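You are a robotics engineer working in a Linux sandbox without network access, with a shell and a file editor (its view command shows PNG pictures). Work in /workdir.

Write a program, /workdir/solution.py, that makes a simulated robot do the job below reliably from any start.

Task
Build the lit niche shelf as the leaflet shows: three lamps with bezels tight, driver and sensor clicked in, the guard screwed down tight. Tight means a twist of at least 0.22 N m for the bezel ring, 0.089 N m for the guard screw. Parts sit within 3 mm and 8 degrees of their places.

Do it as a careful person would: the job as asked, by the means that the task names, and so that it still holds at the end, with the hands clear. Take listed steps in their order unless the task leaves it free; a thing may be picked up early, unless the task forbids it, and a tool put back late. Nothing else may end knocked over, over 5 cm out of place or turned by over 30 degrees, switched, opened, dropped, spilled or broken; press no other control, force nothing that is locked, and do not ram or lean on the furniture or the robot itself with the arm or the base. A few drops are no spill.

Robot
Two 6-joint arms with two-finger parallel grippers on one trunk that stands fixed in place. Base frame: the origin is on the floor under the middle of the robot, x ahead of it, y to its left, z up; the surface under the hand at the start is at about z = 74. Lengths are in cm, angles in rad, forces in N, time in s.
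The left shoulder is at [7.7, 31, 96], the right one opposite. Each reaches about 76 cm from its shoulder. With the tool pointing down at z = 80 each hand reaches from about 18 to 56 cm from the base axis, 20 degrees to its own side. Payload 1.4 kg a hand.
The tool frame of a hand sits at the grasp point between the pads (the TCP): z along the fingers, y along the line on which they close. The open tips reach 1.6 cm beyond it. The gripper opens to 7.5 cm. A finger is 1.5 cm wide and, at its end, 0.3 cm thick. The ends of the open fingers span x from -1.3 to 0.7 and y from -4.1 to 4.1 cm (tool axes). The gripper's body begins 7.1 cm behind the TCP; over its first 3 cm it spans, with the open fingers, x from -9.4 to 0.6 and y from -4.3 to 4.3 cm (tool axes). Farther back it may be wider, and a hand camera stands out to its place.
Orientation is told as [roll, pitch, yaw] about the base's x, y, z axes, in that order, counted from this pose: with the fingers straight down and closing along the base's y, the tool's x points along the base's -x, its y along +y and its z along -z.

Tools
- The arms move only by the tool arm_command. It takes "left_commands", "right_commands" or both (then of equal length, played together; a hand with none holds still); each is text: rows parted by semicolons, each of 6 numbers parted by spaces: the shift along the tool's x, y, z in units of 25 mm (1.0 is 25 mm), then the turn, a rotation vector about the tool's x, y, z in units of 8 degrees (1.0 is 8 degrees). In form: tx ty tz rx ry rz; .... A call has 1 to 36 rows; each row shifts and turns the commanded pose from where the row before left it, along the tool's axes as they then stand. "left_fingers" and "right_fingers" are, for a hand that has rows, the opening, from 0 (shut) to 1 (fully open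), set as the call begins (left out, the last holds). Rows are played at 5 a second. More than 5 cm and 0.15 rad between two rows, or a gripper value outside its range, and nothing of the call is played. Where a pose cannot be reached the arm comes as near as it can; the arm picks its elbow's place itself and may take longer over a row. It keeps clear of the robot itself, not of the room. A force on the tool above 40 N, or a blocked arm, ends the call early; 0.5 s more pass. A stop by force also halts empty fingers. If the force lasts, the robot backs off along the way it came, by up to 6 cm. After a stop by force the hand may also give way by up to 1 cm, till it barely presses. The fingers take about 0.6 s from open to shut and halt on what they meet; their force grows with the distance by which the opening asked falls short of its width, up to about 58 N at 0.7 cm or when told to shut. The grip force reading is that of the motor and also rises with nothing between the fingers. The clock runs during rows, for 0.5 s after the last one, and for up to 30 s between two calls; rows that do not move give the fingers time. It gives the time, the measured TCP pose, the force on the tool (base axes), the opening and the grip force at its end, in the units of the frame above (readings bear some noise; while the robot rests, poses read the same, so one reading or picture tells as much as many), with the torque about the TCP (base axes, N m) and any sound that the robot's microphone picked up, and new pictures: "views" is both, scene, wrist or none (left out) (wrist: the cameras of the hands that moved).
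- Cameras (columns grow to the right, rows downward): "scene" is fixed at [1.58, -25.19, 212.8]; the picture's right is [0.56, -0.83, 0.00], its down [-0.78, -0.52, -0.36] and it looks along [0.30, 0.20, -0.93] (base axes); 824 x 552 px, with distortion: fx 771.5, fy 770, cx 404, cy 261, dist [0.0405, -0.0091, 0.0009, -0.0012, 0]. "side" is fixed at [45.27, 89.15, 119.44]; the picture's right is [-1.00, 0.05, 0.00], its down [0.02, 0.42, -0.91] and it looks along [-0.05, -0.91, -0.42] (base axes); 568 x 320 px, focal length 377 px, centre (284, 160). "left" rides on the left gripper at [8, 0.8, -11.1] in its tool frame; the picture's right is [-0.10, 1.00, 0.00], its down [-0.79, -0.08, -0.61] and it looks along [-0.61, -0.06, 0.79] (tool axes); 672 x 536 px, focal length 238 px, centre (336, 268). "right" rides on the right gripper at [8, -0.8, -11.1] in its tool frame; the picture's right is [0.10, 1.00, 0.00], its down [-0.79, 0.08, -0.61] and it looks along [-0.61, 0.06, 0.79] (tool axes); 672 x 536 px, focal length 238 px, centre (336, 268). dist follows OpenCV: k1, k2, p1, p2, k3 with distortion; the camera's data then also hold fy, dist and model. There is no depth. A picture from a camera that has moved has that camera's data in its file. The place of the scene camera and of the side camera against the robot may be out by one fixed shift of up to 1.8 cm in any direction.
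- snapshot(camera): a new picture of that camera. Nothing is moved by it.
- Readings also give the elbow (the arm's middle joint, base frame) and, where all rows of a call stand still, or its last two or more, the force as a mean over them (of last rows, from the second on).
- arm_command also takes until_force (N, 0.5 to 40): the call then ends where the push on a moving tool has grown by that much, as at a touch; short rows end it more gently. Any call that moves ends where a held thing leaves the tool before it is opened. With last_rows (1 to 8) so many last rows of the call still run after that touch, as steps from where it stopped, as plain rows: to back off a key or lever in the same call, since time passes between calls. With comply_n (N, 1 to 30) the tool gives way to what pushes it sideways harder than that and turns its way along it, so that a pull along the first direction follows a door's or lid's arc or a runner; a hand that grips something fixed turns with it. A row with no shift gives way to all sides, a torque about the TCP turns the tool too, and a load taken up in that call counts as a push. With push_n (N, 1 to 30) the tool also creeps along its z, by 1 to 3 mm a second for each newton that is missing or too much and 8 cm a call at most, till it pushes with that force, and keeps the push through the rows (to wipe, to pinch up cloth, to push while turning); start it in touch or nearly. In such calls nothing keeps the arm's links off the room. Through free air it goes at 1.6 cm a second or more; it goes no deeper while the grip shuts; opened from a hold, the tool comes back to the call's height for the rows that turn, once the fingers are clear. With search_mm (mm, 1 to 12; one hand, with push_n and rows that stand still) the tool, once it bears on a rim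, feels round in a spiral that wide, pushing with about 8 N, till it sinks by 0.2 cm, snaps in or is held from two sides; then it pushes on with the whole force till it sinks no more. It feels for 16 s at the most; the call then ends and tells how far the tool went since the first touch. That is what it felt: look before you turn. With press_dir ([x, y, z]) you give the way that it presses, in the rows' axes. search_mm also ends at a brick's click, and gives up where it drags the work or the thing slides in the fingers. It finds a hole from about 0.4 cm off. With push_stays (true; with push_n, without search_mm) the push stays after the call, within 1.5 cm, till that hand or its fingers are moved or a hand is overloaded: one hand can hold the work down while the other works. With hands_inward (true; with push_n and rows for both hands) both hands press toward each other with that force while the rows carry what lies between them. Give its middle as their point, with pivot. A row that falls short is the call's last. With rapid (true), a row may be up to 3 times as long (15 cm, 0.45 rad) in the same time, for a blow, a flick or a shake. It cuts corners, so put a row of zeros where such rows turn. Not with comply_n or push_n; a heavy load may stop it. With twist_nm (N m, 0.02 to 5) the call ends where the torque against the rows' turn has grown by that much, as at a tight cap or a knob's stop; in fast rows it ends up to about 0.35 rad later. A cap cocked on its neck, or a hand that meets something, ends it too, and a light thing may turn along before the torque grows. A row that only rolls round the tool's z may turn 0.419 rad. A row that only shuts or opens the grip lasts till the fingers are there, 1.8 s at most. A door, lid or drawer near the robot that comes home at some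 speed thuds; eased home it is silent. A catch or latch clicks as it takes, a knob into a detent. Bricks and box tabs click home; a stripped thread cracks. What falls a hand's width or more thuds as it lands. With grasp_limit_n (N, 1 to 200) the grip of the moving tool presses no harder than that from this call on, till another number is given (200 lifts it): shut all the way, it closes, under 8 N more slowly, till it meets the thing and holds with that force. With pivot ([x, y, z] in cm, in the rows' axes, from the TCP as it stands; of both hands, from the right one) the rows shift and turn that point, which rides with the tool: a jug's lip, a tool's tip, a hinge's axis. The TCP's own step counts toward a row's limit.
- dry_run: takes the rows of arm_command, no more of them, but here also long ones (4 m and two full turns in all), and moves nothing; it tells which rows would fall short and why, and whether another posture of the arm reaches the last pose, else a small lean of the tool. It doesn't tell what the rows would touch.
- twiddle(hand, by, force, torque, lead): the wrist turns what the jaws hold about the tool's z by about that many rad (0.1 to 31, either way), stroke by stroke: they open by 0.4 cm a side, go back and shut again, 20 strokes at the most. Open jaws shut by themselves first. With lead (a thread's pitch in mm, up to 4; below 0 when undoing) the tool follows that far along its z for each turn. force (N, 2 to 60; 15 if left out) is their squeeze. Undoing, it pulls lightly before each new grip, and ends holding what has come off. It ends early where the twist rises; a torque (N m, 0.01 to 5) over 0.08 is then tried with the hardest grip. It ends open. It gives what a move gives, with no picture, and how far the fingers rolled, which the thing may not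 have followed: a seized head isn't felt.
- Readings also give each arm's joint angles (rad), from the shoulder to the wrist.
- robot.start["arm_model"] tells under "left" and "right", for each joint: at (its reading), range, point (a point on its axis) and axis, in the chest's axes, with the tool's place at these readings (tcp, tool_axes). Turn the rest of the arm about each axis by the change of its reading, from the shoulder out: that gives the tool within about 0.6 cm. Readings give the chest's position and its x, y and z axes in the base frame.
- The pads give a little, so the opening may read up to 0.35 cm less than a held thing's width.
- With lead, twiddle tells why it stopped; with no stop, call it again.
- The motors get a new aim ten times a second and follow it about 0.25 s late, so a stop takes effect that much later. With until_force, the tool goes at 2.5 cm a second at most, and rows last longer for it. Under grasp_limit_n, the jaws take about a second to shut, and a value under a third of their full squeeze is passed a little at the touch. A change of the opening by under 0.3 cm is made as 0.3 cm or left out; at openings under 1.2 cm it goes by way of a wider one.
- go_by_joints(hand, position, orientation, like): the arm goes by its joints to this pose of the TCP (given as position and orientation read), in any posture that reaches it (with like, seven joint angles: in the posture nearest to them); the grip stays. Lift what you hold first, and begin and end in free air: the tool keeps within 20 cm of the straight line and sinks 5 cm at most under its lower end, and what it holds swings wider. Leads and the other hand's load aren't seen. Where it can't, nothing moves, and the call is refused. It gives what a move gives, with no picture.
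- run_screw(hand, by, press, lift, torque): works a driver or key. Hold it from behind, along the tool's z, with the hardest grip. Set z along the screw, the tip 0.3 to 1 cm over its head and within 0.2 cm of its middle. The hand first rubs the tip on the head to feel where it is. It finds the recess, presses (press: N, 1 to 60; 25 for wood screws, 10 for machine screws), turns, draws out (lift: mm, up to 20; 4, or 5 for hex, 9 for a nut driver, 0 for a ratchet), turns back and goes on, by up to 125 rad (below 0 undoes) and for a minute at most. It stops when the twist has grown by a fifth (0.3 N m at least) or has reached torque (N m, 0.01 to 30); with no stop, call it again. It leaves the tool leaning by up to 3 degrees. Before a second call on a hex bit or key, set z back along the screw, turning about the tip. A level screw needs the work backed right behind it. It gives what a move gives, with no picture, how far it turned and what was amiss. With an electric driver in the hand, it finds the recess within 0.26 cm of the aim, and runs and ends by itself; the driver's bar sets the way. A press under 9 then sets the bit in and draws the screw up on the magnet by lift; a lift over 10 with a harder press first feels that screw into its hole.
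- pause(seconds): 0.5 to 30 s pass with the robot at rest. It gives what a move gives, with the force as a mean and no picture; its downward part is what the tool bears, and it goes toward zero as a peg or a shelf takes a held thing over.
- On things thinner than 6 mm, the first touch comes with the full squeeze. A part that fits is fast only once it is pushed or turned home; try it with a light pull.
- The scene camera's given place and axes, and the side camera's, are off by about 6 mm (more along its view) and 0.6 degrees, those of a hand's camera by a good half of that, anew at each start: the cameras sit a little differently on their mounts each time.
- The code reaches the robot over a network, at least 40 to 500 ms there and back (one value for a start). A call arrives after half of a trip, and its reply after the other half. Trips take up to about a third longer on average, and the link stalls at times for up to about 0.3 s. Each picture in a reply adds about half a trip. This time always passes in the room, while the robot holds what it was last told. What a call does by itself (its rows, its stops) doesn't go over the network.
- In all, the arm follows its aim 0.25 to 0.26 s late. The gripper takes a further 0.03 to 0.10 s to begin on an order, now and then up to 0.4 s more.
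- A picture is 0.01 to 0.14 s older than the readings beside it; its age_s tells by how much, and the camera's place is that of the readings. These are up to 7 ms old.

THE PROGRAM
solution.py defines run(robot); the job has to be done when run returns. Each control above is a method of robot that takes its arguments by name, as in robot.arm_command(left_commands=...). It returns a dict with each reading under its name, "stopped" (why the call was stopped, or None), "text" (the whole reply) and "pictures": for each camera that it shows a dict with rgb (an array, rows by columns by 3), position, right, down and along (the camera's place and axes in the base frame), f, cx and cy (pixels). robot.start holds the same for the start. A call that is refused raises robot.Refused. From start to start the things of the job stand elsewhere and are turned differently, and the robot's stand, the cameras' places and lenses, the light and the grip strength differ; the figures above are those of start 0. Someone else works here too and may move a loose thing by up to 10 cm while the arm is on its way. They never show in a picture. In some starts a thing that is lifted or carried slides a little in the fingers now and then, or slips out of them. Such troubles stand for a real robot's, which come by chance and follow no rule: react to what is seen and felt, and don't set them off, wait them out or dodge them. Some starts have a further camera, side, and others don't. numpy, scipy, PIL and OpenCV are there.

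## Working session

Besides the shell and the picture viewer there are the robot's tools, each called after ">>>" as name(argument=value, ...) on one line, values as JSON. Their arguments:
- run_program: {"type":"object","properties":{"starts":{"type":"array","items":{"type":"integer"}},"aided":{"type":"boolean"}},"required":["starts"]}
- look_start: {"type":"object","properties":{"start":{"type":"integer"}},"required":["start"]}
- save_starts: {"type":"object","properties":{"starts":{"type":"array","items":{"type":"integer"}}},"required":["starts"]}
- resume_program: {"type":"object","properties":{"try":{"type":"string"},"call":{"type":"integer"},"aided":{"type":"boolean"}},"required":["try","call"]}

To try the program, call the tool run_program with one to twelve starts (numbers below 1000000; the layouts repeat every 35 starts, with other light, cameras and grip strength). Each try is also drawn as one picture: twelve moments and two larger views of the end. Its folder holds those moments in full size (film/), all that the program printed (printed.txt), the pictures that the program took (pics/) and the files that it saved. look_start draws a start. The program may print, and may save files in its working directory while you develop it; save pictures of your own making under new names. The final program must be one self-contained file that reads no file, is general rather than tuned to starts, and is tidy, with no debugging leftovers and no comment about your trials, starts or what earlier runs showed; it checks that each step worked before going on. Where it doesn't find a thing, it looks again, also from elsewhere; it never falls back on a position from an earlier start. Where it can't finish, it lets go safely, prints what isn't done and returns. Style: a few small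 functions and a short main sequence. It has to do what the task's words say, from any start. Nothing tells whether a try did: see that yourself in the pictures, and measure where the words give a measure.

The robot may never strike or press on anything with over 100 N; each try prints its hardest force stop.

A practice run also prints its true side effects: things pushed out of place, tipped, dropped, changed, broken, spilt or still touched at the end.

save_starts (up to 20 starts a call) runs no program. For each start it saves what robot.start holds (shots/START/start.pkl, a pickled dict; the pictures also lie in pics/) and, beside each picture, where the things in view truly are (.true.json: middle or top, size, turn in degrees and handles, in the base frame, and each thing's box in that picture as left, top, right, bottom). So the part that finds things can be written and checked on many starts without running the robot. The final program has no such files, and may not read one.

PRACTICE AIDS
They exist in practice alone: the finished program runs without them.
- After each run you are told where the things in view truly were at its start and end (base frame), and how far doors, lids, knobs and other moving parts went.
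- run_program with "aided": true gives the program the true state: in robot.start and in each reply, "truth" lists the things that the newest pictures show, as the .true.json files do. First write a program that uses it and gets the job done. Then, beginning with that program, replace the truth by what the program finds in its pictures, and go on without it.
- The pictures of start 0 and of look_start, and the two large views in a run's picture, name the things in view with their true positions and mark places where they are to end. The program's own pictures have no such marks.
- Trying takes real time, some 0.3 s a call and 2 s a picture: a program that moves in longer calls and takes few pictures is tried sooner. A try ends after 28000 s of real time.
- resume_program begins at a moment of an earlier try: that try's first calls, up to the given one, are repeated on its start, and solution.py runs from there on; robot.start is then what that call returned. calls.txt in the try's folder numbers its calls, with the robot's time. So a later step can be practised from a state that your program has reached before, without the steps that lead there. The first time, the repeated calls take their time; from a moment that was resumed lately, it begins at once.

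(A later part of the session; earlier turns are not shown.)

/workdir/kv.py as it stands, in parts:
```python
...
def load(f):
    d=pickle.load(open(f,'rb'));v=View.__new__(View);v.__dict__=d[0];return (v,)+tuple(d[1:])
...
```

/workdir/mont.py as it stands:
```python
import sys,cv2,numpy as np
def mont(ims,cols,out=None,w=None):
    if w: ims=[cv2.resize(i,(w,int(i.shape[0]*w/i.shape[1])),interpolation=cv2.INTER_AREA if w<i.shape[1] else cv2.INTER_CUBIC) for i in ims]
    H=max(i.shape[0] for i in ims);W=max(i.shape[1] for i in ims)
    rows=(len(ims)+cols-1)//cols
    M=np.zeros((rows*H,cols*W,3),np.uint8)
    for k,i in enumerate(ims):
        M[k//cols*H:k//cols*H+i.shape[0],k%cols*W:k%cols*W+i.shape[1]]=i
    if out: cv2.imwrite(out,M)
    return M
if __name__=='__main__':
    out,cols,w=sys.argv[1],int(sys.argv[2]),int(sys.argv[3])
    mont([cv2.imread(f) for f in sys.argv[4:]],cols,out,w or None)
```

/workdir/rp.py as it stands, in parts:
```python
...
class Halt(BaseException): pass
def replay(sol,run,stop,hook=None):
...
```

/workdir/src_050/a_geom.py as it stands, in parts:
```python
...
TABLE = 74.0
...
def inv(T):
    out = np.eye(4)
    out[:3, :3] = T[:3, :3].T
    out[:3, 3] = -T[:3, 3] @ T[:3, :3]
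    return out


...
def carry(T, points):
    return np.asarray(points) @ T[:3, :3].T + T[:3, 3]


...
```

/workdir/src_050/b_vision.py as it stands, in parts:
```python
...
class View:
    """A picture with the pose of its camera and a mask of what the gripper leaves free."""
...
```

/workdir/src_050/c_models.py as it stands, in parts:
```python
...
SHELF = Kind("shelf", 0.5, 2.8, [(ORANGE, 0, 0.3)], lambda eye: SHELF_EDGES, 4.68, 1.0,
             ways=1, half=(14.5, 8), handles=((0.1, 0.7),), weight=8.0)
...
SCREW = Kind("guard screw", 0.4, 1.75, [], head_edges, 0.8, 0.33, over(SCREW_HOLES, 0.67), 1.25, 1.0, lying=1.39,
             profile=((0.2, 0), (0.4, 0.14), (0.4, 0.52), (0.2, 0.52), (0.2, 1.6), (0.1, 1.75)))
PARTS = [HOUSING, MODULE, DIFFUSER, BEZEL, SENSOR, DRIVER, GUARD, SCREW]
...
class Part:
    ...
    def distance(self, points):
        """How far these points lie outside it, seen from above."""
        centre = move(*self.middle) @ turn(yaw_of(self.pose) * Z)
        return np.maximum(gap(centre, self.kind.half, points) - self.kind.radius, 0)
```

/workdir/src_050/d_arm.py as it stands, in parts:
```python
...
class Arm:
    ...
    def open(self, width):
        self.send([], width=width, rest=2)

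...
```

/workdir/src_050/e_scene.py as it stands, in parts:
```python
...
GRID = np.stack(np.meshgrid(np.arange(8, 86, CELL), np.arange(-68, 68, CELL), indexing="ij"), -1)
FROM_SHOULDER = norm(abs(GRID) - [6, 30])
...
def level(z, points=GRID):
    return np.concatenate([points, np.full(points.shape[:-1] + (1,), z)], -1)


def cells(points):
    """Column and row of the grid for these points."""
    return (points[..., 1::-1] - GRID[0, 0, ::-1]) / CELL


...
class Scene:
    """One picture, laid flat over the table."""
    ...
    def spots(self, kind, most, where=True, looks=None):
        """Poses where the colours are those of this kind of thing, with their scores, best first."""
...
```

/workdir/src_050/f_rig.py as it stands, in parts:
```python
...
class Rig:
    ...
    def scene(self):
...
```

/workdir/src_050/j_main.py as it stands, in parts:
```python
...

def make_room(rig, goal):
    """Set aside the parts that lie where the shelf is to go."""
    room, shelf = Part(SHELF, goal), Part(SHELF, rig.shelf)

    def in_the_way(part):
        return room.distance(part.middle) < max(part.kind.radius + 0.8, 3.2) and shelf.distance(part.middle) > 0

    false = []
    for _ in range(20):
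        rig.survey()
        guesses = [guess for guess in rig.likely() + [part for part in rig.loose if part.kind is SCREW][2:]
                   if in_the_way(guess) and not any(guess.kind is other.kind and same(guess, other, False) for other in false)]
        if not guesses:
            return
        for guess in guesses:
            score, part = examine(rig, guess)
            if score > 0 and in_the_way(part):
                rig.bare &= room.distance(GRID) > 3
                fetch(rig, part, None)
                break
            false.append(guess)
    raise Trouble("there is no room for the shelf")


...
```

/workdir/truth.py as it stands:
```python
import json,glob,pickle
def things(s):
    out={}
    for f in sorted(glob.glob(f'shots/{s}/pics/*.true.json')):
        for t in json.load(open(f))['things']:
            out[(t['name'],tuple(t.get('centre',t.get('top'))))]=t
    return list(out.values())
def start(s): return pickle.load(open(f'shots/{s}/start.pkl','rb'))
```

```bash
cd /workdir && cat > t132.py <<'E'
# what is in the shelf's goal area: replay to the first survey
from rp import *
import sys,json,io,contextlib
class Stop(BaseException): pass
def hook(G):
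    def make_room(rig,goal):
        G['_scene']=rig.scene(); G['_goal']=goal; raise Halt()
    G['make_room']=make_room
import glob
for run in sys.argv[1:]:
    sol='sol_%s.py'%run[:3]
    G,rig=replay(sol,run,400,hook)
    sc,goal=G['_scene'],G['_goal']
    pickle.dump(dict(view=dict(sc.view.__dict__),goal=goal,shelf=rig.shelf,edge=rig.edge,trays=rig.trays,truth=rig.robot.start.get('truth')),open(f'/tmp/rp/room_{run}.pkl','wb'))
    print(run,end=' ',flush=True)
E
time python3 t132.py 050_start{111,82,83,84,85,87,88,89,90,91,92,93} 049_start{70,71,72,73,74,75,76,77,78,79,80,81} 2>&1 | tail -3; cat dev.py | head -40; ls runs/048_* -d | tr '\n' ' '
```

```text
050_start111 050_start82 050_start83 050_start84 050_start85 050_start87 050_start88 050_start89 050_start90 050_start91 050_start92 050_start93 049_start70 049_start71 049_start72 049_start73 049_start74 049_start75 049_start76 049_start77 049_start78 049_start79 049_start80 049_start81 # offline helpers: exec the sources
import glob,pickle,sys,json
for _f in sorted(glob.glob('/workdir/src/[a-x]_*.py')): exec(compile(open(_f).read(),_f,'exec'))
from mont import mont
from truth import things,start
np.set_printoptions(precision=3,suppress=True,linewidth=190)
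def overlay(view,E,T,agrees=None,s=3,pad=12,size=None):
    u=view.project(carry(T,E[:,:3]));H,W=view.rgb.shape[:2]
    x0,y0=np.clip(u.min(0)-pad,0,[W-20,H-20]).astype(int);x1,y1=np.clip(u.max(0)+pad,[x0+20,y0+20],[W,H]).astype(int)
    if size: s=size/max(x1-x0,y1-y0)
    im=cv2.resize(view.rgb[y0:y1,x0:x1,::-1],None,fx=s,fy=s,interpolation=cv2.INTER_CUBIC)
    for i,v in enumerate(u):
        c=(0,255,0) if agrees is None or agrees[i] else (0,0,255)
        if abs(v).max()<3000: cv2.circle(im,tuple(np.round(((v-[x0,y0]+.5)*s-.5)*16).astype(int)),14,c,-1,cv2.LINE_AA,4)
    return im
def label(im,t):
    im=np.ascontiguousarray(im);cv2.putText(im,t,(2,12),0,.42,(0,0,0),3);cv2.putText(im,t,(2,12),0,.42,(0,255,255),1);return im

LOG=[]
def trace(*a): LOG.append(a)
class Fake:
    def __init__(self,s): self.start=start(s)
runs/048_start37 runs/048_start42 runs/048_start45 runs/048_start46 runs/048_start48 runs/048_start50 runs/048_start53 runs/048_start54 runs/048_start55 runs/048_start57 runs/048_start61 runs/048_start69 
real	1m32.710s
user	1m31.647s
sys	0m4.067s
```

```bash
cd /workdir && python3 t132.py 048_start{37,42,45,46,48,50,53,54,55,57,61,69} 2>&1 | tail -3; cat truth.py; cat > t133.py <<'E'
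from dev import *
ims=[]
for f in sorted(glob.glob('/tmp/rp/room_*.pkl')):
    d=pickle.load(open(f,'rb'));v=View.__new__(View);v.__dict__.update(d['view']);sc=Scene(v)
    room,shelf=Part(SHELF,d['goal']),Part(SHELF,d['shelf'])
    where=(carry(inv(d['edge']),level(TABLE))[...,0]>0.5)&(FROM_SHOULDER<77)
    out=[]
    for kind in PARTS:
        zone=where&(room.distance(GRID)<max(kind.radius+.8,3.2))&(shelf.distance(GRID)>0)
        allsp=sc.spots(kind,len(kind.seats)+(12 if kind is SCREW else 8),where)
        for r,(s,T) in enumerate(allsp):
            if zone[tuple(np.round(cells(T[:3,3]))[::-1].astype(int))]: out.append(f'{kind.name.split()[-1][:4]}#{r}:{s:.2f}@{T[0,3]:.0f},{T[1,3]:.0f}')
    tr=[(t['name'],np.round(t.get('middle',t.get('top')),0)[:2].tolist()) for t in d['truth'] or [] if room.distance(np.array(t.get('middle',t.get('top'))))<3.5 and 'shelf' not in t['name']]
    print(f[13:-4],' '.join(out),'| TRUE',tr)
E
python3 t133.py
```

```text
048_start37 048_start42 048_start45 048_start46 048_start48 048_start50 048_start53 048_start54 048_start55 048_start57 048_start61 048_start69 import json,glob,pickle
def things(s):
    out={}
    for f in sorted(glob.glob(f'shots/{s}/pics/*.true.json')):
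        for t in json.load(open(f))['things']:
            out[(t['name'],tuple(t.get('centre',t.get('top'))))]=t
    return list(out.values())
def start(s): return pickle.load(open(f'shots/{s}/start.pkl','rb'))Traceback (most recent call last):
  File "/workdir/t133.py", line 13, in <module>
    tr=[(t['name'],np.round(t.get('middle',t.get('top')),0)[:2].tolist()) for t in d['truth'] or [] if room.distance(np.array(t.get('middle',t.get('top'))))<3.5 and 'shelf' not in t['name']]
                                                                                                       ~~~~~~~~~~~~~^^^^^^^^^^^^^^^^^^^^^^^^^^^^^^^^^^^^^^^^
  File "/workdir/src/c_models.py", line 232, in distance
    return np.maximum(gap(centre, self.kind.half, points) - self.kind.radius, 0)
                      ~~~^^^^^^^^^^^^^^^^^^^^^^^^^^^^^^^^
  File "/workdir/src/a_geom.py", line 123, in gap
    return norm(np.maximum(abs((points[..., :2] - T[:2, 3]) @ [[c, -s], [s, c]]) - half, 0))
                                ~~~~~~^^^^^^^^^
IndexError: too many indices for array: array is 0-dimensional, but 1 were indexed
```

```bash
cd /workdir && sed -i "s/t.get('middle',t.get('top'))/t.get('centre',t.get('top'))/g" t133.py && python3 t133.py | cut -c1-260
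```

```text
048_start37 ring#3:0.51@20,-10 ring#6:0.40@21,6 | TRUE []
048_start42 ring#3:0.44@25,-3 ring#5:0.42@25,2 sens#8:0.55@44,27 | TRUE []
048_start45 ring#8:0.39@25,-2 ring#9:0.38@25,-7 | TRUE []
048_start46  | TRUE []
048_start48 ring#4:0.48@20,-9 ring#9:0.37@20,-5 | TRUE []
048_start50 ring#7:0.37@25,-7 ring#8:0.37@25,1 | TRUE []
048_start53 driv#2:0.28@36,-22 scre#0:1.10@34,-23 | TRUE []
048_start54  | TRUE []
048_start55 ring#2:0.76@36,-6 | TRUE [('bezel ring', [36.0, -5.0])]
048_start57  | TRUE []
048_start61  | TRUE []
048_start69 modu#1:0.79@40,14 sens#6:0.56@40,13 sens#7:0.55@39,14 driv#4:0.19@42,18 driv#8:0.17@41,11 scre#12:0.41@40,16 | TRUE [('light module', [41.0, 14.0])]
049_start70 ring#6:0.39@25,5 ring#10:0.36@25,10 | TRUE []
049_start71  | TRUE []
049_start72 sens#5:0.57@42,22 | TRUE []
049_start73 modu#2:0.52@37,17 ring#1:0.64@26,-16 scre#6:0.72@38,16 | TRUE [('light module', [37.0, 18.0]), ('bezel ring', [27.0, -16.0])]
049_start74 ring#2:0.48@26,0 | TRUE []
049_start75  | TRUE []
049_start76 ring#9:0.34@40,-8 | TRUE []
049_start77  | TRUE []
049_start78  | TRUE []
049_start79  | TRUE []
049_start80  | TRUE []
049_start81  | TRUE []
050_start111 ring#10:0.36@30,-5 | TRUE []
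050_start82  | TRUE []
050_start83  | TRUE []
050_start84 modu#1:0.40@40,22 ring#3:0.51@20,-10 ring#8:0.39@20,10 scre#5:0.61@42,21 | TRUE [('light module', [40.0, 23.0])]
050_start85  | TRUE []
050_start87 ring#6:0.41@25,-6 ring#8:0.38@27,7 | TRUE []
050_start88 sens#1:0.59@33,-23 driv#5:0.29@35,-22 scre#0:1.17@33,-23 | TRUE []
050_start89 ring#8:0.37@30,-12 | TRUE []
050_start90 modu#3:0.17@43,-9 ring#8:0.40@36,-6 driv#1:0.35@43,-9 scre#5:0.61@38,26 scre#9:0.49@35,26 | TRUE [('bezel ring', [36.0, -5.0])]
050_start91 modu#1:0.74@36,25 ring#7:0.43@26,11 sens#5:0.57@37,24 sens#8:0.53@36,26 | TRUE [('light module', [36.0, 25.0])]
050_start92  | TRUE []
050_start93 hous#0:0.75@34,14 ring#3:0.49@35,14 ring#8:0.37@20,-7 | TRUE [('lamp housing', [33.0, 14.0])]
```

```bash
cd /workdir && cat t120.py | head -30; python3 t120.py bezel 048 049 050 | tail -50 | cut -c1-220
```

```text
import glob,re,sys
kind=sys.argv[1]
for d in sorted(sum([glob.glob(f'runs/{r}_start*') for r in sys.argv[2:]],[])):
    cur=None;out=[]
    for l in open(d+'/out.txt'):
        if '=====' in l:
            cur=kind in l and 'fix' not in l
            if cur: out.append('#')
        if cur and 'off seat' in l:
            v=[float(x) for x in re.findall(r'-?\d+\.\d*',l.split('off seat')[1].split(']')[0])]
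            out.append('%.0f@%.0f'%(v[2],(v[0]**2+v[1]**2)**.5))
        if cur and 'load True' in l:
            v=[float(x) for x in re.findall(r'-?\d+\.\d*',l.split('[')[1])]
            if max(map(abs,v[:3]))>3: out.append('S(%.0f,%.0f)'%(v[0],v[2]))
        if cur and ' check ' in l and kind in l: out.append('c%s'%last)
        if ' track ' in l: last=re.search(r'\d\.\d+',l).group()
        if cur and 'TROUBLE' in l: out.append('T')
    print(d[5:].replace('_start',':'),' '.join(out)[:260])
048:37 
048:42 
048:45 
048:46 
048:48 
048:50 
048:53 
048:54 
048:55 
048:57 
048:61 
048:69 
049:70 
049:71 
049:72 
049:73 
049:74 
049:75 
049:76 
049:77 
049:78 
049:79 
049:80 
049:81 
050:111 
050:82 
050:83 
050:84 
050:85 
050:87 
050:88 
050:89 
050:90 
050:91 
050:92 
050:93 
```

```bash
cd /workdir && grep -n "=====" runs/050_start89/out.txt | head -20; cat y0.py | head -60
```

```text
1:   0 ===== calibrate at 0 18:35:39 cpu 1
18:  17 ===== move_shelf at 44 18:36:50 cpu 7
40:  48 ===== housing0 at 127 18:39:07 cpu 15
67:  74 ===== housing1 at 192 18:41:08 cpu 25
95: 101 ===== housing2 at 262 18:43:10 cpu 35
131: 143 ===== module0 at 364 18:45:49 cpu 53
158: 169 ===== module1 at 434 18:48:15 cpu 63
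185: 195 ===== module2 at 500 18:50:28 cpu 72
212: 220 ===== diffuser0 at 560 18:51:51 cpu 82
240: 246 ===== diffuser1 at 623 18:53:35 cpu 91
270: 279 ===== diffuser2 at 700 18:55:16 cpu 99
299: 314 ===== ring0 at 790 18:57:53 cpu 105
327: 340 ===== fix-ring at 847 18:59:18 cpu 110
361: 436 ===== ring1 at 1006 19:10:52 cpu 113
389: 462 ===== fix-ring at 1066 19:12:30 cpu 121
423: 558 ===== ring2 at 1225 19:24:47 cpu 124
506: 630 ===== diffuser2 at 1413 19:29:46 cpu 136
526: 663 ===== module2 at 1484 19:30:35 cpu 150
558: 725 ===== housing2 at 1640 19:32:19 cpu 177
def now(rig): return max(arm.reply['time_s'] for arm in rig.arms)
_persist = persist
def persist(rig, step, *a):
    name = step.__name__ if not a else (a[0].name if isinstance(a[0], Kind) else 'fix-' + a[0].kind.name.split()[-1]).split()[-1]
    if a and isinstance(a[0], Kind): name += str([T is a[1] for T in a[0].seats].index(True))
    t = now(rig); say('=====', name, 'at', round(t), time.strftime('%H:%M:%S'), 'cpu', round(time.process_time()))
    try: _persist(rig, step, *a); say('##', name, 'OK', round(now(rig) - t))
    except MISHAPS as e: say('##', name, 'FAILED', e); raise
```

```bash
cd /workdir && python3 t120.py ring 048 049 050 | cut -c1-200; grep -n "off seat" runs/050_start89/out.txt | awk -F: '$1>423 && $1<506' | cut -c1-120
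```

```text
048:37 
048:42 
048:45 
048:46 
048:48 
048:50 
048:53 
048:54 
048:55 
048:57 
048:61 
048:69 
049:70 # 1@0 1@0 c0.93 # -0@1 0@1 c0.9 # 2@0 0@1 c0.87
049:71 # 16@3 16@7 15@3 15@5 16@1 17@1 18@3 19@2 18@1 19@0 20@3 22@4 T
049:72 # 3@2 3@2 -0@1 -0@1 c0.99 # -1@0 -0@0 c0.95 # 2@1 0@1 c0.99
049:73 # 1@1 1@0 c0.98 # 0@0 0@0 c0.97 # T 2@1 1@1 c0.95
049:74 # 2@1 3@3 0@2 0@1 c1.0 # 18@13 1@1 c0.93 # T T T T 4@8 2@3 8@20 14@7 14@5 15@6 T
049:75 # -0@1 1@0 c1.0 # 2@1 3@2 -0@2 0@1 c0.98 # 3@2 4@2 -1@1 -0@0 c0.88
049:76 # -0@0 -0@0 c0.95 # 0@2 0@1 c0.93 # 3@2 1@2 c0.84
049:77 # 10@0 -1@1 c0.92 # 0@1 0@1 c0.99 # 0@1 -0@1 c0.87
049:78 # 4@2 5@2 1@1 1@1 c0.96 # 1@1 1@0 1@1 2@0 c0.97 # -1@1 0@0 c0.98
049:79 # -1@1 1@1 15@3 16@2 2@1 4@3 -0@3 0@0 c0.93 # -1@1 -1@0 c0.92 # T T -2@0 -1@1 c0.86
049:80 # 17@3 15@6 4@1 4@3 1@1 1@2 1@1 1@0 c0.96 # 0@1 1@1 c0.98 # 1@1 -0@1 c0.9
049:81 # 1@0 1@1 2@0 1@1 c1.0 # 1@0 -1@1 c0.99 # 0@1 0@0 c0.92
050:111 # -0@0 -0@1 c1.0 # -0@1 1@1 c0.93 # 1@1 0@1 c0.89
050:82 # 1@1 1@1 1@0 1@0 c0.97 # 4@1 2@1 1@1 1@0 c0.87 # -1@0 -1@0 c0.95
050:83 # 3@2 2@1 -1@1 -0@1 c0.97 # 1@1 1@1 c0.99 # 0@2 -0@1 c0.93
050:84 # 0@1 0@1 c0.9 # -1@1 -1@1 c0.92 # -2@0 -1@0 c0.92
050:85 # 2@0 2@1 2@1 2@1 c0.91 # 6@1 5@1 1@0 1@1 c0.96 # 12@3 3@4 1@2 0@0 c0.83
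050:87 # 2@1 2@1 3@1 2@1 c1.0 # 0@0 1@1 c0.99 # 1@2 -0@1 c0.92
050:88 # -0@0 -1@1 c0.91 # -1@1 -1@1 c0.89 # 0@1 -0@1 c0.98
050:89 # 1@1 1@1 c0.97 # 0@0 0@0 c0.98 # 5@2 5@1 5@0 5@2 1@2 1@1 14@3 14@5 2@2 2@1 1@3 1@1 T
050:90 # 2@1 0@1 c0.99 # T T T T T T T T T T T T T T T T T T T T T T T T T T T T T T T T T T T T T T T T T T T T
050:91 # 2@1 -0@0 c0.99 # -1@1 -0@0 c0.92 # 14@5 S(0,4) 8@11 3@1 0@0 c0.85
050:92 # -1@1 0@1 c0.93 # 0@0 0@1 c0.98 # 4@2 4@2 4@0 4@2 4@2 1@1 c0.9
050:93 # 4@1 1@1 c0.92 # -0@0 -0@0 c0.9 # -1@2 -1@0 c0.99
440: 578    off seat [ 1.3 -0.8  4.7] [ 0.  -0.1 -0.2]
444: 580    off seat [0.8 0.8 5. ] [-0.5 -0.3 -0.2]
449: 583    off seat [ 0.1 -0.4  4.7] [-0.1 -0.3 -0.3]
453: 585    off seat [-0.9  1.2  4.9] [-0.4 -0.3 -0.1]
460: 590    off seat [-0.9 -1.8  1.4] [ 0.1 -0.4 -0.3]
464: 592    off seat [-0.5 -1.1  1.1] [-0.3 -0.1 -0.4]
471: 597    off seat [ 2.5  0.7 13.8] [ 0.5 -0.4  0.1]
475: 599    off seat [ 2.9  3.6 14.4] [ 0.8 -0.5  0.2]
482: 604    off seat [-0.3 -2.4  1.5] [ 0.2 -0.3 -0.1]
486: 606    off seat [-0.9 -0.9  1.5] [-0.1 -0.6  0. ]
491: 609    off seat [ 0.5 -2.5  1.3] [ 0.3 -0.1  0. ]
495: 611    off seat [-0.6 -0.8  1.2] [-0.1 -0.1  0.3]
```

```bash
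cd /workdir && grep -n "examine guard screw\|=====.*screw\|TROUBLE\|shove" runs/050_start111/out.txt | sed -n 1,48p | cut -c1-150; grep -n "examine guard screw\|=====.*screw\|TROUBLE\|shove" runs/049_start76/out.txt | sed -n 1,24p | cut -c1-150
```

```text
27:  28    TROUBLE the right arm was stopped: stopped in row 6 (right hand): the held thing left the tool; the commanded pose is now the measured one
39:  45    TROUBLE the right arm was stopped: stopped in row 6 (right hand): the held thing left the tool; the commanded pose is now the measured one
631: 836 ===== screw0 at 2147 19:42:41 cpu 152
632: 841    examine guard screw right [ 65.8 -31.7  73.6] 0.26 [-0.2  0.4  1.3] tilt 0.0
633: 843    examine guard screw right [ 30.3 -58.   73.6] 0.13 [-2.   1.7  1.5] tilt 180.0
636: 847    examine guard screw right [ 56.3 -33.4  74.5] 0.55 [0.5 0.1 0.8] tilt 80.0
648: 871    examine guard screw right [ 38.8 -10.2  75.4] 0.64 [ 0.2 -0.1 -0.3] tilt 80.0
694: 904    TROUBLE the guard screw is not where it was
701: 913    shove left [30.5 -0.6 79.2] [ 5.2 -0.  -0. ] 0.0 tilt 0.0 lean 0.0
703: 918    shove down [1.  0.5 0.9]
704: 919    shove end 0 [-0.5 -1.3 -6. ] [-4.4, 4.7, 1.1]
707: 927    examine guard screw left [36.5 -0.4 76.8] 0.71 [-2.2 -1.3  0.4] tilt 80.0
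793: 983 ===== screw1 at 2549 19:51:50 cpu 174
794: 990    examine guard screw right [ 29.3 -16.9  73.6] 0.22 [1.2 0.1 0.5] tilt 80.0
795: 992    examine guard screw right [ 37.3 -24.8  74.5] 0.29 [0.5 0.2 0.7] tilt 80.0
796: 996    examine guard screw left [38.5  0.  76.4] 0.05 [0.2 1.8 0.8] tilt 80.0
797:1000    examine guard screw right [ 37.3 -17.2  74.5] 0.21 [ 0.5 -0.1  0.7] tilt 80.0
798:1004    examine guard screw left [38.8 19.2 76.4] 0.18 [1.3 1.8 0.7] tilt 80.0
799:1006    examine guard screw left [37.5 36.4 74.5] 0.11 [-0.4  0.3  0.7] tilt 80.0
800:1008    examine guard screw left [53.2 29.  74.5] 0.07 [-0.4  2.7  0.7] tilt 80.0
801:1010    examine guard screw left [37.  43.7 74.5] 0.14 [-0.2 -2.9  0.7] tilt 80.0
802:1012    examine guard screw left [38.8  9.7 76.4] 0.17 [-0.   1.4  0.7] tilt 80.0
803:1014    examine guard screw left [40.  -2.2 76.4] 0.2 [-0.2 -3.3  1.2] tilt 180.0
804:1016    examine guard screw left [36.8 16.9 76.4] 0.05 [3.5 0.4 0.7] tilt 80.0
805:1020    examine guard screw right [ 65.8 -31.5  73.6] 0.25 [-0.   0.4  1.2] tilt 0.0
806:1022    examine guard screw right [ 30.1 -58.   73.6] 0.21 [-3.   3.3  1.1] tilt 180.0
807:1047    examine guard screw left [47.8 17.6 73.6] 0.16 [3.2 1.2 1.5] tilt 0.0
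808:1051    examine guard screw right [ 63.7 -19.   74.5] 0.02 [-1.4 -2.4  0.7] tilt 80.0
809:1053    examine guard screw right [ 31.2 -57.2  73.6] 0.17 [-2.5  1.2  1.5] tilt 180.0
810:1057    examine guard screw left [48.2 14.8 73.6] 0.13 [ 0.5 -2.3  0.6] tilt 80.0
811:1059    examine guard screw left [48.1 28.7 73.6] 0.1 [2.8 2.3 1.6] tilt 80.0
812:1063    examine guard screw right [ 37.5 -23.5  74.5] 0.29 [ 0.2 -1.   0.7] tilt 80.0
813:1067    examine guard screw left [48.1 18.7 73.6] 0.2 [3.3 1.2 1.1] tilt 80.0
814:1069    examine guard screw left [48.1 16.4 73.6] 0.19 [3.2 1.5 1.5] tilt 0.0
815:1071    examine guard screw left [47.8 19.8 73.6] 0.18 [-1.4  3.1  0.6] tilt 80.0
816:1073    examine guard screw left [48.2 13.5 73.6] 0.11 [ 0.7 -2.1  0.7] tilt 80.0
817:1077    examine guard screw right [ 37.5 -16.2  74.5] 0.21 [ 0.2 -1.2  0.7] tilt 80.0
818:1079    examine guard screw right [43.7 -7.8 73.6] 0.13 [-0.8  2.1  0.7] tilt 80.0
819:1085    examine guard screw left [86.  25.4 73.6] 0.2 [ 1.5 -0.5  0.4] tilt 80.0
820:1089    examine guard screw right [ 66.1 -31.   74.5] 0.3 [ 0.9  0.3 -0.1] tilt 80.0
821:1091    examine guard screw right [ 54.1 -57.1  73.6] 0.13 [-2.2 -2.5  0.7] tilt 80.0
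822:1093    examine guard screw right [46.2 -8.  73.6] 0.12 [-3.3  1.8  1.4] tilt 80.0
823:1095    examine guard screw right [ 37.8 -24.7  74.5] 0.29 [-0.   0.1  0.7] tilt 80.0
824:1097    examine guard screw right [ 80.  -56.3  73.6] 0.1 [ 1.  -0.4  0.7] tilt 80.0
825:1099    examine guard screw right [ 69.4 -43.7  73.6] 0.11 [ 0.2 -1.   0.7] tilt 80.0
826:1103    examine guard screw left [48.3 29.7 73.6] 0.09 [2.6 2.3 1.6] tilt 80.0
827:1107    examine guard screw right [ 65.5 -29.5  74.5] 0.3 [ 0.5 -1.4  0.9] tilt 80.0
828:1111    examine guard screw left [49.   9.1 73.6] 0.1 [-0.1  1.6  0.7] tilt 80.0
186: 186    TROUBLE the light module does not sit right
307: 297    TROUBLE the light module does not go in
737: 901 ===== screw0 at 1957 16:52:53 cpu 122
738: 906    examine guard screw left [39.  10.3 76.4] 0.2 [-0.2  0.7  0.7] tilt 80.0
741: 912    examine guard screw right [ 56.2 -32.6  74.5] 0.47 [-0.2 -0.8  0.6] tilt 80.0
777: 939 ===== screw1 at 2049 16:54:28 cpu 127
778: 944    examine guard screw right [ 31.  -57.   73.6] 0.19 [-2.9  1.5  0.7] tilt 80.0
779: 948    examine guard screw left [38.7  0.6 76.4] 0.1 [2.5 3.  0.7] tilt 80.0
780: 950    examine guard screw left [39.  19.8 76.4] 0.24 [ 0.7 -3.   0.7] tilt 80.0
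781: 954    examine guard screw right [ 37.5 -24.8  74.5] 0.24 [-0.2 -0.1  0.7] tilt 80.0
782: 956    examine guard screw right [ 37.5 -17.2  74.5] 0.16 [-0.  -0.3  0.8] tilt 80.0
783: 960    examine guard screw left [37.3 36.1 74.5] 0.13 [-0.4  0.4  0.9] tilt 80.0
784: 964    examine guard screw right [ 65.3 -29.8  74.5] 0.18 [-2.6 -1.7  0.8] tilt 80.0
787: 968    examine guard screw right [ 63.1 -19.   74.5] 0.3 [-0.3  2.4  2.1] tilt 80.0
788: 972    examine guard screw left [36.5 43.7 74.5] 0.12 [-0.1 -2.6  1.4] tilt 180.0
789: 974    examine guard screw left [53.  29.3 74.5] 0.3 [-0.3  3.6  0.7] tilt 80.0
790: 976    examine guard screw left [43.9 52.3 74.5] 0.29 [-0.1  0.1  1.3] tilt 180.0
791: 978    examine guard screw left [37.  16.3 76.4] 0.06 [3.4 1.5 1.3] tilt 180.0
792: 981    examine guard screw left [38.7 10.3 76.4] 0.18 [0.2 1.2 0.7] tilt 80.0
793:1004    examine guard screw right [ 63.4 -19.7  74.5] 0.15 [-1.4  3.1  1.8] tilt 180.0
794:1008    examine guard screw left [48.  17.9 73.6] 0.14 [-2.  -1.1  1.2] tilt 0.0
795:1010    examine guard screw left [48.3 19.5 73.6] 0.19 [3.2 1.2 1. ] tilt 80.0
796:1012    examine guard screw left [86.4 25.7 73.6] 0.28 [3.  0.5 1.4] tilt 0.0
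797:1016    examine guard screw right [ 85.  -15.5  73.6] 0.05 [2.3 1.7 1.2] tilt 80.0
```

```bash
cd /workdir && sed -n 1,289p src/g_parts.py | grep -n "def " ; sed -n '/^def metal/,/^def track/p' src/g_parts.py
```

```text
5:def leanings(most):
11:def levelled(T):
16:def across(view, T, reach, step):
21:def best_of(view, kind, poses, blur=1.5):
27:def refit(view, kind, T, shift=0.5):
37:def usual_turns(kind):
43:def module_marks(view, T):
51:def plain_face(view, T):
58:def spot_upset_module(view, foot):
70:def search_part(view, kind, near, reach=2.0):
87:def paint_sensor(view, T, middle):
103:def match_sensor(view, poses, reach):
118:def track_sensor(view, T, reach, yaws):
124:def spot_sensor(view, foot):
130:def blank_shelf(rig, view):
146:def streaks(image, length):
155:def tray_tint(rig, view, blueness, point):
163:def metal(rig, view, point):
188:def match_head(view, T, reach):
198:def match_screw(view, shine, poses):
218:def spot_screw(rig, view, foot, reach):
230:def settle(rig, part, eye):
247:def track(rig, view, part, reach):
267:def track_load(view, hand, load):
def metal(rig, view, point):
    """How much each pixel differs from what is around it as bare steel does, in spots as small as a screw at this point."""
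    tabs = gap(rig.shelf, SHELF.half, point) < 3 and blank_shelf(rig, view)
    if norm(point[:2] - carry(rig.trays[1], SENSOR_CUP)[:2]) < 8:
        view.hide(carry(rig.trays[1], arc(SENSOR_CUP, 1.2, Z, 16)[:, :3]), 1)
    rgb, plain = view.rgb.copy(), (view.free > 0) & ~np.asarray(tabs)
    rgb[~plain] = np.median(rgb[plain], 0)
    cm = view.focal[0] / max(carry(inv(view.pose), point)[2], 5)
    own, wood = np.log(view.rgb + np.float32(8)), np.log(cv2.medianBlur(rgb, 41) + np.float32(8))
    lighter, blueness = own[..., 1] - wood[..., 1], own[..., 2] - own[..., 0]
    smooth = cv2.GaussianBlur(blueness, (0, 0), 1)
    strips = np.minimum(streaks(smooth, 2.6 * cm), np.float32(tray_tint(rig, view, smooth, point)))
    bluer = blueness - np.maximum(wood[..., 2] - wood[..., 0], strips)
    shine = np.clip(np.maximum(bluer / 0.2, (abs(lighter + 0.1) - 0.3) / 0.5 + 5 * np.minimum(bluer, 0)), 0, 1)
    if np.any(tabs):
        light = np.log(view.rgb[tabs, 1] + 8.0)
        shine[tabs] = np.interp(light - np.percentile(light, 60), [-0.9, -0.6, 0.08, 0.3], [1, 0, 0, 1])
    solid = cv2.GaussianBlur(shine, (0, 0), 1) * view.free > 0.62
    _, spots, boxes, _ = cv2.connectedComponentsWithStats(solid.astype(np.uint8))
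    large = norm(boxes[:, 2:4]) > 3.8 * cm
    green = cv2.erode((tone(view.image, np.median(rgb[plain], 0))[..., 2] > 0.25).astype(np.uint8), np.ones((3, 3)))
    others = (large[spots] & solid) | cv2.dilate(green, np.ones((9, 9)))    # the screwdriver's handle is green
    return shine * view.free * (cv2.dilate(others, np.ones((5, 5))) == 0)


def match_head(view, T, reach):
    """Score and pose of the best match of a screw's head, which is bright when seen from straight above."""
    poses, view = across(view, T, reach, 0.05), copy(view)
    pixels = view.project(carry_all(poses, np.vstack([arc(-0.1 * Z, r, Z, 16)[:, :3] for r in (0.32, 0.52)])))
    ring, around = np.split(np.log(sample(view.image, pixels)[..., 1:].mean(-1) + 15), 2, -1)
    scores = np.sort(np.clip(ring - around, -1, 1), -1)[:, :12].mean(-1)
    view.free = np.ones_like(view.free)
    return scores.max(), Fit(view, SCREW.edges, poses[np.argmax(scores)], [0.1, 0.1] + [1e-4] * 4, (2, 2), scale=0.05).pose


def match_screw(view, shine, poses):
    """Score and pose of the best match of a screw's outline among these poses, which are all turned alike."""
    T, mask = poses[len(poses) // 2], np.zeros((64, 64), np.uint8)
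    middle, outline = view.project(carry(T, -0.6 * Z)), SCREW.outline()
    if T[2, 2] > 0.99:
        outline[:, 2] = np.maximum(outline[:, 2], -1.25)
    for points in np.split(carry(T, outline), 2):
        hull = cv2.convexHull((16 * (view.project(points) - middle + 32)).astype(np.int32))
        cv2.fillConvexPoly(mask, hull, 255, cv2.LINE_AA, 4)
    away = cv2.distanceTransform((mask < 70).astype(np.uint8), cv2.DIST_L2, 3)
    offsets = np.argwhere(away < 4.5)[:, ::-1] - 32
    inside, sector = away[away < 4.5] == 0, (np.arctan2(*offsets.T) % (2 * PI) // (PI / 3))
    zones = np.array([inside] + [~inside & (sector == k) for k in range(6)], np.float32).T
    pixels = view.project(carry_all(poses, -0.6 * Z[None])) + offsets
    free = sample(view.free, pixels)
    means = (sample(shine, pixels) * free) @ zones / np.maximum(free @ zones, 0.5 * zones.sum(0) + 1e-6)
    scores = means[:, 0] - 0.7 * means[:, 1:].mean(1) - 0.4 * means[:, 1:].max(1)
    return scores.max(), poses[np.argmax(scores)]


def spot_screw(rig, view, foot, reach):
    """Scores and poses of a screw that stands or lies near this point of a surface, one for each way it may be turned."""
    shine, grid = metal(rig, view, foot), span(reach, 0.12)
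    standing = [move(), turn(PI * Y)]
    rough = [match_screw(view, shine, shifted(SCREW.resting(R, foot), grid, grid)) for R in standing + SCREW.on_side(12)]
    middle = Part(SCREW, max(rough, key=lambda match: match[0])[1]).middle
    matches = [match_screw(view, shine, across(view, SCREW.resting(R, np.r_[middle[:2], foot[2]]), 0.6, 0.06))
               for R in standing + SCREW.on_side(36)]
    head = match_head(view, SCREW.resting(move(), foot), reach)
    return [head if head[0] > 0.55 else matches[0]] + matches[1:]


def settle(rig, part, eye):
    """Add a line of sight to a small part and put it where these lines meet what it rests on; gives whether they do."""
    part.sightings.append((eye, part.pose[:3, 3].copy()))
    ways = [(point - eye) / norm(point - eye) for eye, point in part.sightings]
    rows = np.vstack([(np.eye(3) - np.outer(way, way)) / 0.04 for way in ways])
    wanted = np.concatenate([block @ point for block, (_, point) in zip(np.split(rows, len(ways)), part.sightings)])
    rest, options = part.pose[2, 3] - carry(part.pose, part.kind.outline())[:, 2].min(), []
    for level, spread in ((TABLE, 0.15), (TRAY_TOP, 0.15), (SHELF_TOP, 0.15), (part.pose[2, 3] - rest, 1.0)):
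        A, b = np.r_[rows, [Z / spread]], np.r_[wanted, (level + rest) / spread]
        point = np.linalg.lstsq(A, b, rcond=None)[0]
        odd = 4 * (rig.surface(point + part.middle - part.pose[:3, 3]) != level) + 4 * spread
        options.append((norm(A @ point - b) ** 2 + odd, point))
    trace("settle", part.kind.name, np.array([o[0] for o in options]), min(options, key=lambda option: option[0])[1])
    misfit, part.pose[:3, 3] = min(options, key=lambda option: option[0])
    return misfit < 60 and part.middle[2] > TABLE - 0.8


def track(rig, view, part, reach):
```

```bash
cd /workdir && cat src/d_arm.py; sed -n '/^def hand_at/,/^def /p' src/a_geom.py; sed -n '/^def gap/,/^def /p' src/a_geom.py
```

```text
# ---------------------------------------------------------------- one arm

OPEN = 7.5
HARDEST = 200
CLEAR = 81.3
BENT = 0.4
STIFFNESS = np.array([80.0, 80.0, 80.0, 10.0, 10.0, 10.0])
BACKLASH = np.array([1.7, 0, 0, 0, 0, 0.5]) / 1000
RUN_IN = np.outer([4, 4, 3.2, 2.4, 1.8, 1.3, 0.9, 0.6, 0.3, 0], [-6, -10, -12, 10, -8, -6]) / 1000
MOST_BIAS = np.repeat([0.7, 0.02], 3)
# An arm's errors: the zeros of its six joints, then a shift and a tilt of the whole arm.
USUAL_ERRORS = np.array([0, 0.005, 0, 0, 0, 0, 0, 0, 0.3, 0, -0.012])
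ERROR_SPREAD = np.array([0.012, 0.009, 0.009, 0.05, 0.035, 0.05, 3, 3, 3, 0.006, 0.006])


class Arm:
    """An arm with soft joints. `q` are its joints as read, `aim` as commanded, `pose` is where the tool truly is."""

    def __init__(self, robot, side):
        self.robot, self.side, self.sign = robot, side, SIDES[side]
        self.shoulder = np.array([6.0, 30 * self.sign])
        self.mount = CAMERA[side]
        self.set_errors(USUAL_ERRORS)
        self.q, self.play, self.bias = None, np.zeros(6), np.zeros(6)
        self.load = None        # what it holds, as a part whose pose is in the tool's frame
        self.origin = None      # the pose of the tool at which that was taken
        self.weight = 0.0
        self.parked = self.clicked = False
        self.read(robot.start)
        self.aim = self.q

    def set_errors(self, errors):
        middle = move(42, 20 * self.sign, 82)
        self.offset, self.frame = errors[:6], middle @ pose_of(np.r_[errors[6:], 0]) @ inv(middle)

    def first_doubt(self):
        """The covariance of its errors, which leave the tool within a centimetre or so in front of the robot."""
        sure = np.diag(1 / ERROR_SPREAD ** 2)
        for x, y in ((30, 10), (48, 10), (48, 35), (30, 45)):
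            J = 100 * jacobian(inverse(hand_at([x, y * self.sign, 82], 0), self.sign), self.sign)[:3]
            J = np.c_[J, np.eye(3), np.cross([X, Y], [x - 42, (y - 20) * self.sign, 0]).T]
            sure += J.T @ J / 0.7 ** 2
        return np.linalg.inv(sure)

    def read(self, reply):
        tool = move(*reply[self.side + "_position"])
        tool[:3, :3] = Rotation.from_euler("xyz", reply[self.side + "_orientation"]).as_matrix()
        q = inverse(tool @ DOWN, self.sign)
        if self.q is not None:
            self.play = np.clip(self.play + self.q - q, -BACKLASH, BACKLASH)
        self.q, self.reply = q, reply
        self.width, self.squeeze = reply[self.side + "_width"], reply[self.side + "_grasp_force"]

    def slack(self, q):
        """What the true joint angles have over the readings: zero errors and sag."""
        s, e, w, r = np.moveaxis(q[..., 1:5], -1, 0)
        reach = UPPER_ARM * np.sin(s) - FOREARM[0] * np.sin(-s - e) - FOREARM[2] * np.cos(s + e)
        return self.offset + np.stack([0 * s, 0.00026 * (reach - 33), 0 * s, 0.011 * np.sin(s + e + w),
                                       0.0107 * np.cos(r), 0 * s], -1)

    @property
    def joints(self):
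        return self.q + self.slack(self.q) + self.play

    @property
    def pose(self):
        return self.frame @ forward(self.joints, self.sign)

    @property
    def holds(self):
        return self.load is not None and self.width > 0.7 * self.load.kind.width - 0.35

    def margins(self, poses):
        """The angle that each joint has left at these poses, then the hand's room from the body (dm)."""
        q = inverse(inv(self.frame) @ poses, self.sign)
        both = np.array([q - self.slack(q), inverse(poses, self.sign)])
        room = (body_clearance(forward(both[0], self.sign)) - 0.7) / 10
        return np.concatenate([np.minimum(both - LOW, HIGH - both).min(0), room[..., None]], -1)

    def within_reach(self, T, margin=0.13, calm=False):
        """The pose, shifted as far as is needed to leave elbow and wrist this angle and to clear the body.

        A nearly straight arm sways; to be calm it has to be bent further.
        """
        back = np.r_[self.shoulder - T[:2, 3], 0] / norm(self.shoulder - T[:2, 3])
        while (self.margins(T)[2:4] < [BENT if calm else margin, margin]).any() and norm(self.shoulder - T[:2, 3]) > 20:
            T = move(*0.2 * back) @ T
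        while self.margins(T)[6] < margin and T[0, 3] < 36:
            T = move(0.2, 0, 0.1) @ T
        return T

    def aim_at(self, T, push=0.0):
        """The joint command that brings the tool to a pose, where it then pushes down with this many N."""
        T = self.within_reach(move(*self.bias[:3]) @ swung(T, self.bias[3:]), 0.02)
        true = inverse(inv(self.frame) @ T, self.sign)
        bend = jacobian(true, self.sign)[2] * (self.weight - push) / STIFFNESS
        return np.clip(true - self.slack(true) + bend, LOW + 0.005, HIGH - 0.005)

    def send(self, aims, width=None, rest=0, **options):
        """Command these joint angles one after the other."""
        rows = []
        for aim in aims:
            n = int(abs(aim - self.aim).max() / 0.25) + 1
            while True:
                poses = [forward(q, self.sign) for q in np.linspace(self.aim, aim, n + 1)]
                steps = np.array([step_of(inv(a) @ b) for a, b in zip(poses, poses[1:])])
                excess = max(norm(steps[:, :3]).max() / 4, norm(steps[:, 3:]).max() / 0.14)
                if excess <= 1:
                    break
                n = int(n * excess) + 1
            rows += list(steps)
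            self.aim = aim
        self.run_rows(rows + [np.zeros(6)] * rest, width, **options)

    def call(self, control, **arguments):
        try:
            self.read(control(**arguments))
        except self.robot.Refused as refusal:
            self.aim = self.q
            raise Stopped(f"a move of the {self.side} arm was refused") from refusal

    def run_rows(self, rows, width=None, **options):
        self.parked = False
        if width is not None:
            options[self.side + "_fingers"] = float(np.clip(width / OPEN, 0, 1))
        rows = [" ".join(f"{v:.6f}" for v in row / np.repeat([2.5, np.radians(8)], 3)) for row in rows]
        for first in range(0, len(rows), 36):
            self.call(self.robot.arm_command, **{self.side + "_commands": ";".join(rows[first:first + 36])}, **options)
            trace("send", self)
            self.clicked |= "snap" in self.reply["text"] or "click" in self.reply["text"]
            if self.reply["stopped"] or "out of reach" in self.reply["text"]:
                self.aim = self.q
                raise Stopped(f"the {self.side} arm was stopped: {self.reply['stopped'] or 'out of reach'}")

    def straight(self, goal, step=2.0, **options):
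        here = self.pose
        whole = step_of(inv(here) @ goal)
        n = int(max(norm(whole[:3]) / step, norm(whole[3:]) / 0.1)) + 1
        self.send([self.aim_at(between(here, goal, t)) for t in np.arange(1, n + 1) / n], **options)

    def aloft(self, T):
        """The pose, raised till the hand and its load clear all that stands on the table."""
        points = hand_points(self.width)
        if self.load:
            points = np.r_[points, carry(self.load.pose, self.load.kind.outline())]
        clear = CLEAR + 1.5 * (self.margins(T)[2] < BENT)
        return self.within_reach(raised(T, max(0, clear - carry(T, points)[:, 2].min())), calm=True)

    def travel(self, goal, **options):
        """Go up, across and down."""
        if self.margins(self.within_reach(goal, 0.02)).min() < -0.06:
            raise Unreachable(f"the {self.side} arm can't reach where it should go")
        here = self.pose
        whole = step_of(inv(here) @ goal)
        if norm(whole[3:]) < 0.1 and norm((goal - here)[:2, 3]) < 2.5 and goal[2, 3] > here[2, 3] - 1:
            return self.straight(goal, **options)
        ends = [inverse(self.aloft(T), self.sign) for T in (here, goal)]
        path = [self.aloft(forward(q, self.sign)) for q in np.linspace(*ends, int(abs(ends[1] - ends[0]).max() / 0.11) + 2)]
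        path = [path[0]] * int(path[0][2, 3] > here[2, 3] + 1) + path + [path[-1]] * int(path[-1][2, 3] > goal[2, 3] + 1)
        self.bias = self.bias / 2
        self.send([self.aim_at(T) for T in path + [goal]], **options)

    def lower(self, goal, last=0.0):
        """Come down on a pose, the last cm in a straight line; gives the tool's miss.

        All joints run in the same way each time, so that their friction always holds them back alike.
        """
        top, here = raised(goal, last), self.pose
        path = [self.aim_at(raised(here, top[2, 3] + 1 - here[2, 3]))] * int(here[2, 3] < top[2, 3] - 0.3)
        path += list(np.clip(self.aim_at(top) + RUN_IN, LOW + 0.005, HIGH - 0.005))
        path += [self.aim_at(raised(goal, z)) for z in np.linspace(last, 0, int(np.ceil(last / 0.3)) + 1)[1:]]
        self.send(path, rest=1)
        pose = self.pose
        return np.r_[(pose - goal)[:3, 3], goal[:3, :3] @ step_of(inv(goal) @ pose)[3:]]

    def rehearse(self, goal, within=0.07, tries=3):
        """Come down in free air, to learn by how much the tool misses."""
        for k in range(tries):
            miss = self.lower(goal)
            trace("rehearse", miss * [10, 10, 10, 57, 57, 57])
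            good = norm(miss[:3] * [1, 1, 0.4]) < within
            self.bias = np.clip(self.bias - miss * np.repeat([0.85, 0.6], 3) / (1 + 0.7 * k + good), -MOST_BIAS, MOST_BIAS)
            if good:
                break

    def feel(self, T, over):
        """By how much the hand is held up when it comes down on a pose."""
        self.travel(raised(T, over + 1))
        self.rehearse(raised(T, over + 0.4), within=0.12, tries=2)
        return self.lower(raised(T, -0.5), over + 0.9)[2] - 0.5

    def press(self, force, at=None, rest=1, **options):
        self.send([self.aim_at(self.pose if at is None else at, force)], rest=rest, **options)

    def open(self, width):
        self.send([], width=width, rest=2)

    def shut(self, force):
        """Close the fingers gently, then squeeze with this many N. The hardest grip is to be had only in one go."""
        if force == HARDEST:
            return self.send([], width=0, rest=5, grasp_limit_n=force)
        self.send([], width=0, rest=4, grasp_limit_n=min(force, 12))
        for more in (0, 3, -3):
            if self.squeeze > 0.8 * force or self.width < 0.3:
                break
            self.send([], width=0, rest=2, grasp_limit_n=force + more)

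    def jump(self, goal, bias=0.0):
        """Go to a pose by the joints, which also makes the commanded pose known again after a stop or after many rows."""
        self.bias = np.zeros(6) + bias
        aim = self.aim_at(goal)
        told = forward(aim, self.sign)
        angles = Rotation.from_matrix((told @ DOWN)[:3, :3]).as_euler("xyz")
        self.call(self.robot.go_by_joints, hand=self.side, position=told[:3, 3].tolist(), orientation=angles.tolist(),
                  like=list(self.reply[self.side + "_joint angles"]))
        self.aim = self.q if self.reply["stopped"] else aim

    def park(self):
        """Go out of the scene camera's way."""
        if not self.parked:
            goal = hand_at([22, 50 * self.sign, 92], 0.8 * self.sign)
            if self.pose[2, 3] < 90:
                self.travel(raised(goal, -1))
            self.jump(goal)
            self.parked = True

    def viewpoint(self, point, swing=0.0, height=6.0):
        """A pose from which the hand's camera sees this point well."""
        way = point[:2] - self.shoulder
        tilt = np.clip((norm(way) - 40) / 36, 0, 0.65)
        return self.within_reach(hand_at(point + height * Z, np.arctan2(way[1], way[0]) + swing, tilt), 0.2, calm=True)

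    def look(self):
        """A picture of the hand's camera, taken once the arm is at rest."""
        for _ in range(4):
            before = self.pose
            self.send([], rest=1, views="wrist")
            if norm((self.pose - before)[:3, 3]) < 0.25:
                break
        view = View(self.reply["pictures"][self.side], self.pose @ self.mount)
        for sign in (-1, 1):
            for part in (np.r_[FINGER_INSIDE[:6], FINGER_OUTSIDE[:5]],
                         np.r_[FINGER_INSIDE[4:], FINGER_OUTSIDE[4:], FINGER_ROOT]):
                view.hide(carry(self.pose, on_finger(part, self.width, sign)))
        view.hide(carry(self.pose, [[x, y, -6.2] for x in (0.3, -40) for y in (-7, 7)] + [[6, y, -14] for y in (-7, 7)]))
        return view

    def outline(self):
        """Sets of points whose hulls cover the arm."""
        frames, cube = links(self.joints, self.sign), shifted(move(), *[(-4.5, 4.5)] * 3)[:, :3, 3]
        limbs = [np.r_[frames[a][:3, 3] + cube, frames[b][:3, 3] + cube] for a, b in ((0, 2), (2, 3), (3, 5))]
        return limbs + [carry(self.pose, [[x, y, z] for x, z in ((1, 2), (-10, -6), (11, -10), (0, -18)) for y in (-5.5, 5.5)])]

    def calibrate_camera(self, picture):
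        """Find how the camera sits on the hand, from the outline of the fingers."""
        view, edges = View(picture, CAMERA[self.side]), finger_edges(self.width)
        poses = shifted(move(), span(0.9, 0.1), span(0.9, 0.1), span(0.6, 0.3))
        start = poses[np.argmax(edge_scores(view, edges[::2], poses))]
        fit = Fit(view, lambda eye: edges, move(), [0.3] * 3 + [0.005] * 3, (5, 3, 2, 2, 2), start)
        trace("camera", self.side, fit.share, step_of(fit.pose))
        if fit.share > 0.75:
            self.mount = inv(fit.pose) @ CAMERA[self.side]
        return fit.share > 0.75
def hand_at(point, yaw, tilt=0.0):
    """The tool at this point, fingers down, turned by `yaw` and then tilted so that its camera sinks."""
    return move(*point) @ turn(yaw * Z) @ turn(-tilt * Y) @ DOWN


# ---------------------------------------------------------------- the arms' kinematics

DOWN = np.diag([-1.0, 1.0, -1.0, 1.0])
SIDES = {"left": 1, "right": -1}
LOW = np.array([-2.58, -1.536, 0.30, -1.536, 0.035, -2.059])
HIGH = np.array([2.58, 2.059, 3.054, 1.536, 3.107, 2.059])
UPPER_ARM, FOREARM, WRIST, HAND = 26.4, np.array([24.5, 0, 6.0]), 7.4, np.array([4.4, 0, 16.63])
# The robot keeps these balls round a hand (middle, radius) out of these boxes round its body (middle, half sides).
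HAND_BALLS = np.array([[8.4, 0, -11.3, 2], [-4.1, 0, -6.5, 7.2], [-2.2, 0, -1.7, 5]])
BODY_BOXES = np.array([[[1, 0, 72.3], [15, 44.5, 12.3]], [[6.1, 30, 98.7], [5.1, 3.7, 7.8]], [[-5.4, 0, 100], [8.6, 19, 30]]])


def links(q, sign):
def gap(T, half, points):
    """How far these points lie, seen from above, outside a rectangle round the pose."""
    c, s = np.cos(yaw_of(T)), np.sin(yaw_of(T))
    return norm(np.maximum(abs((points[..., :2] - T[:2, 3]) @ [[c, -s], [s, c]]) - half, 0))


def hand_at(point, yaw, tilt=0.0):
```

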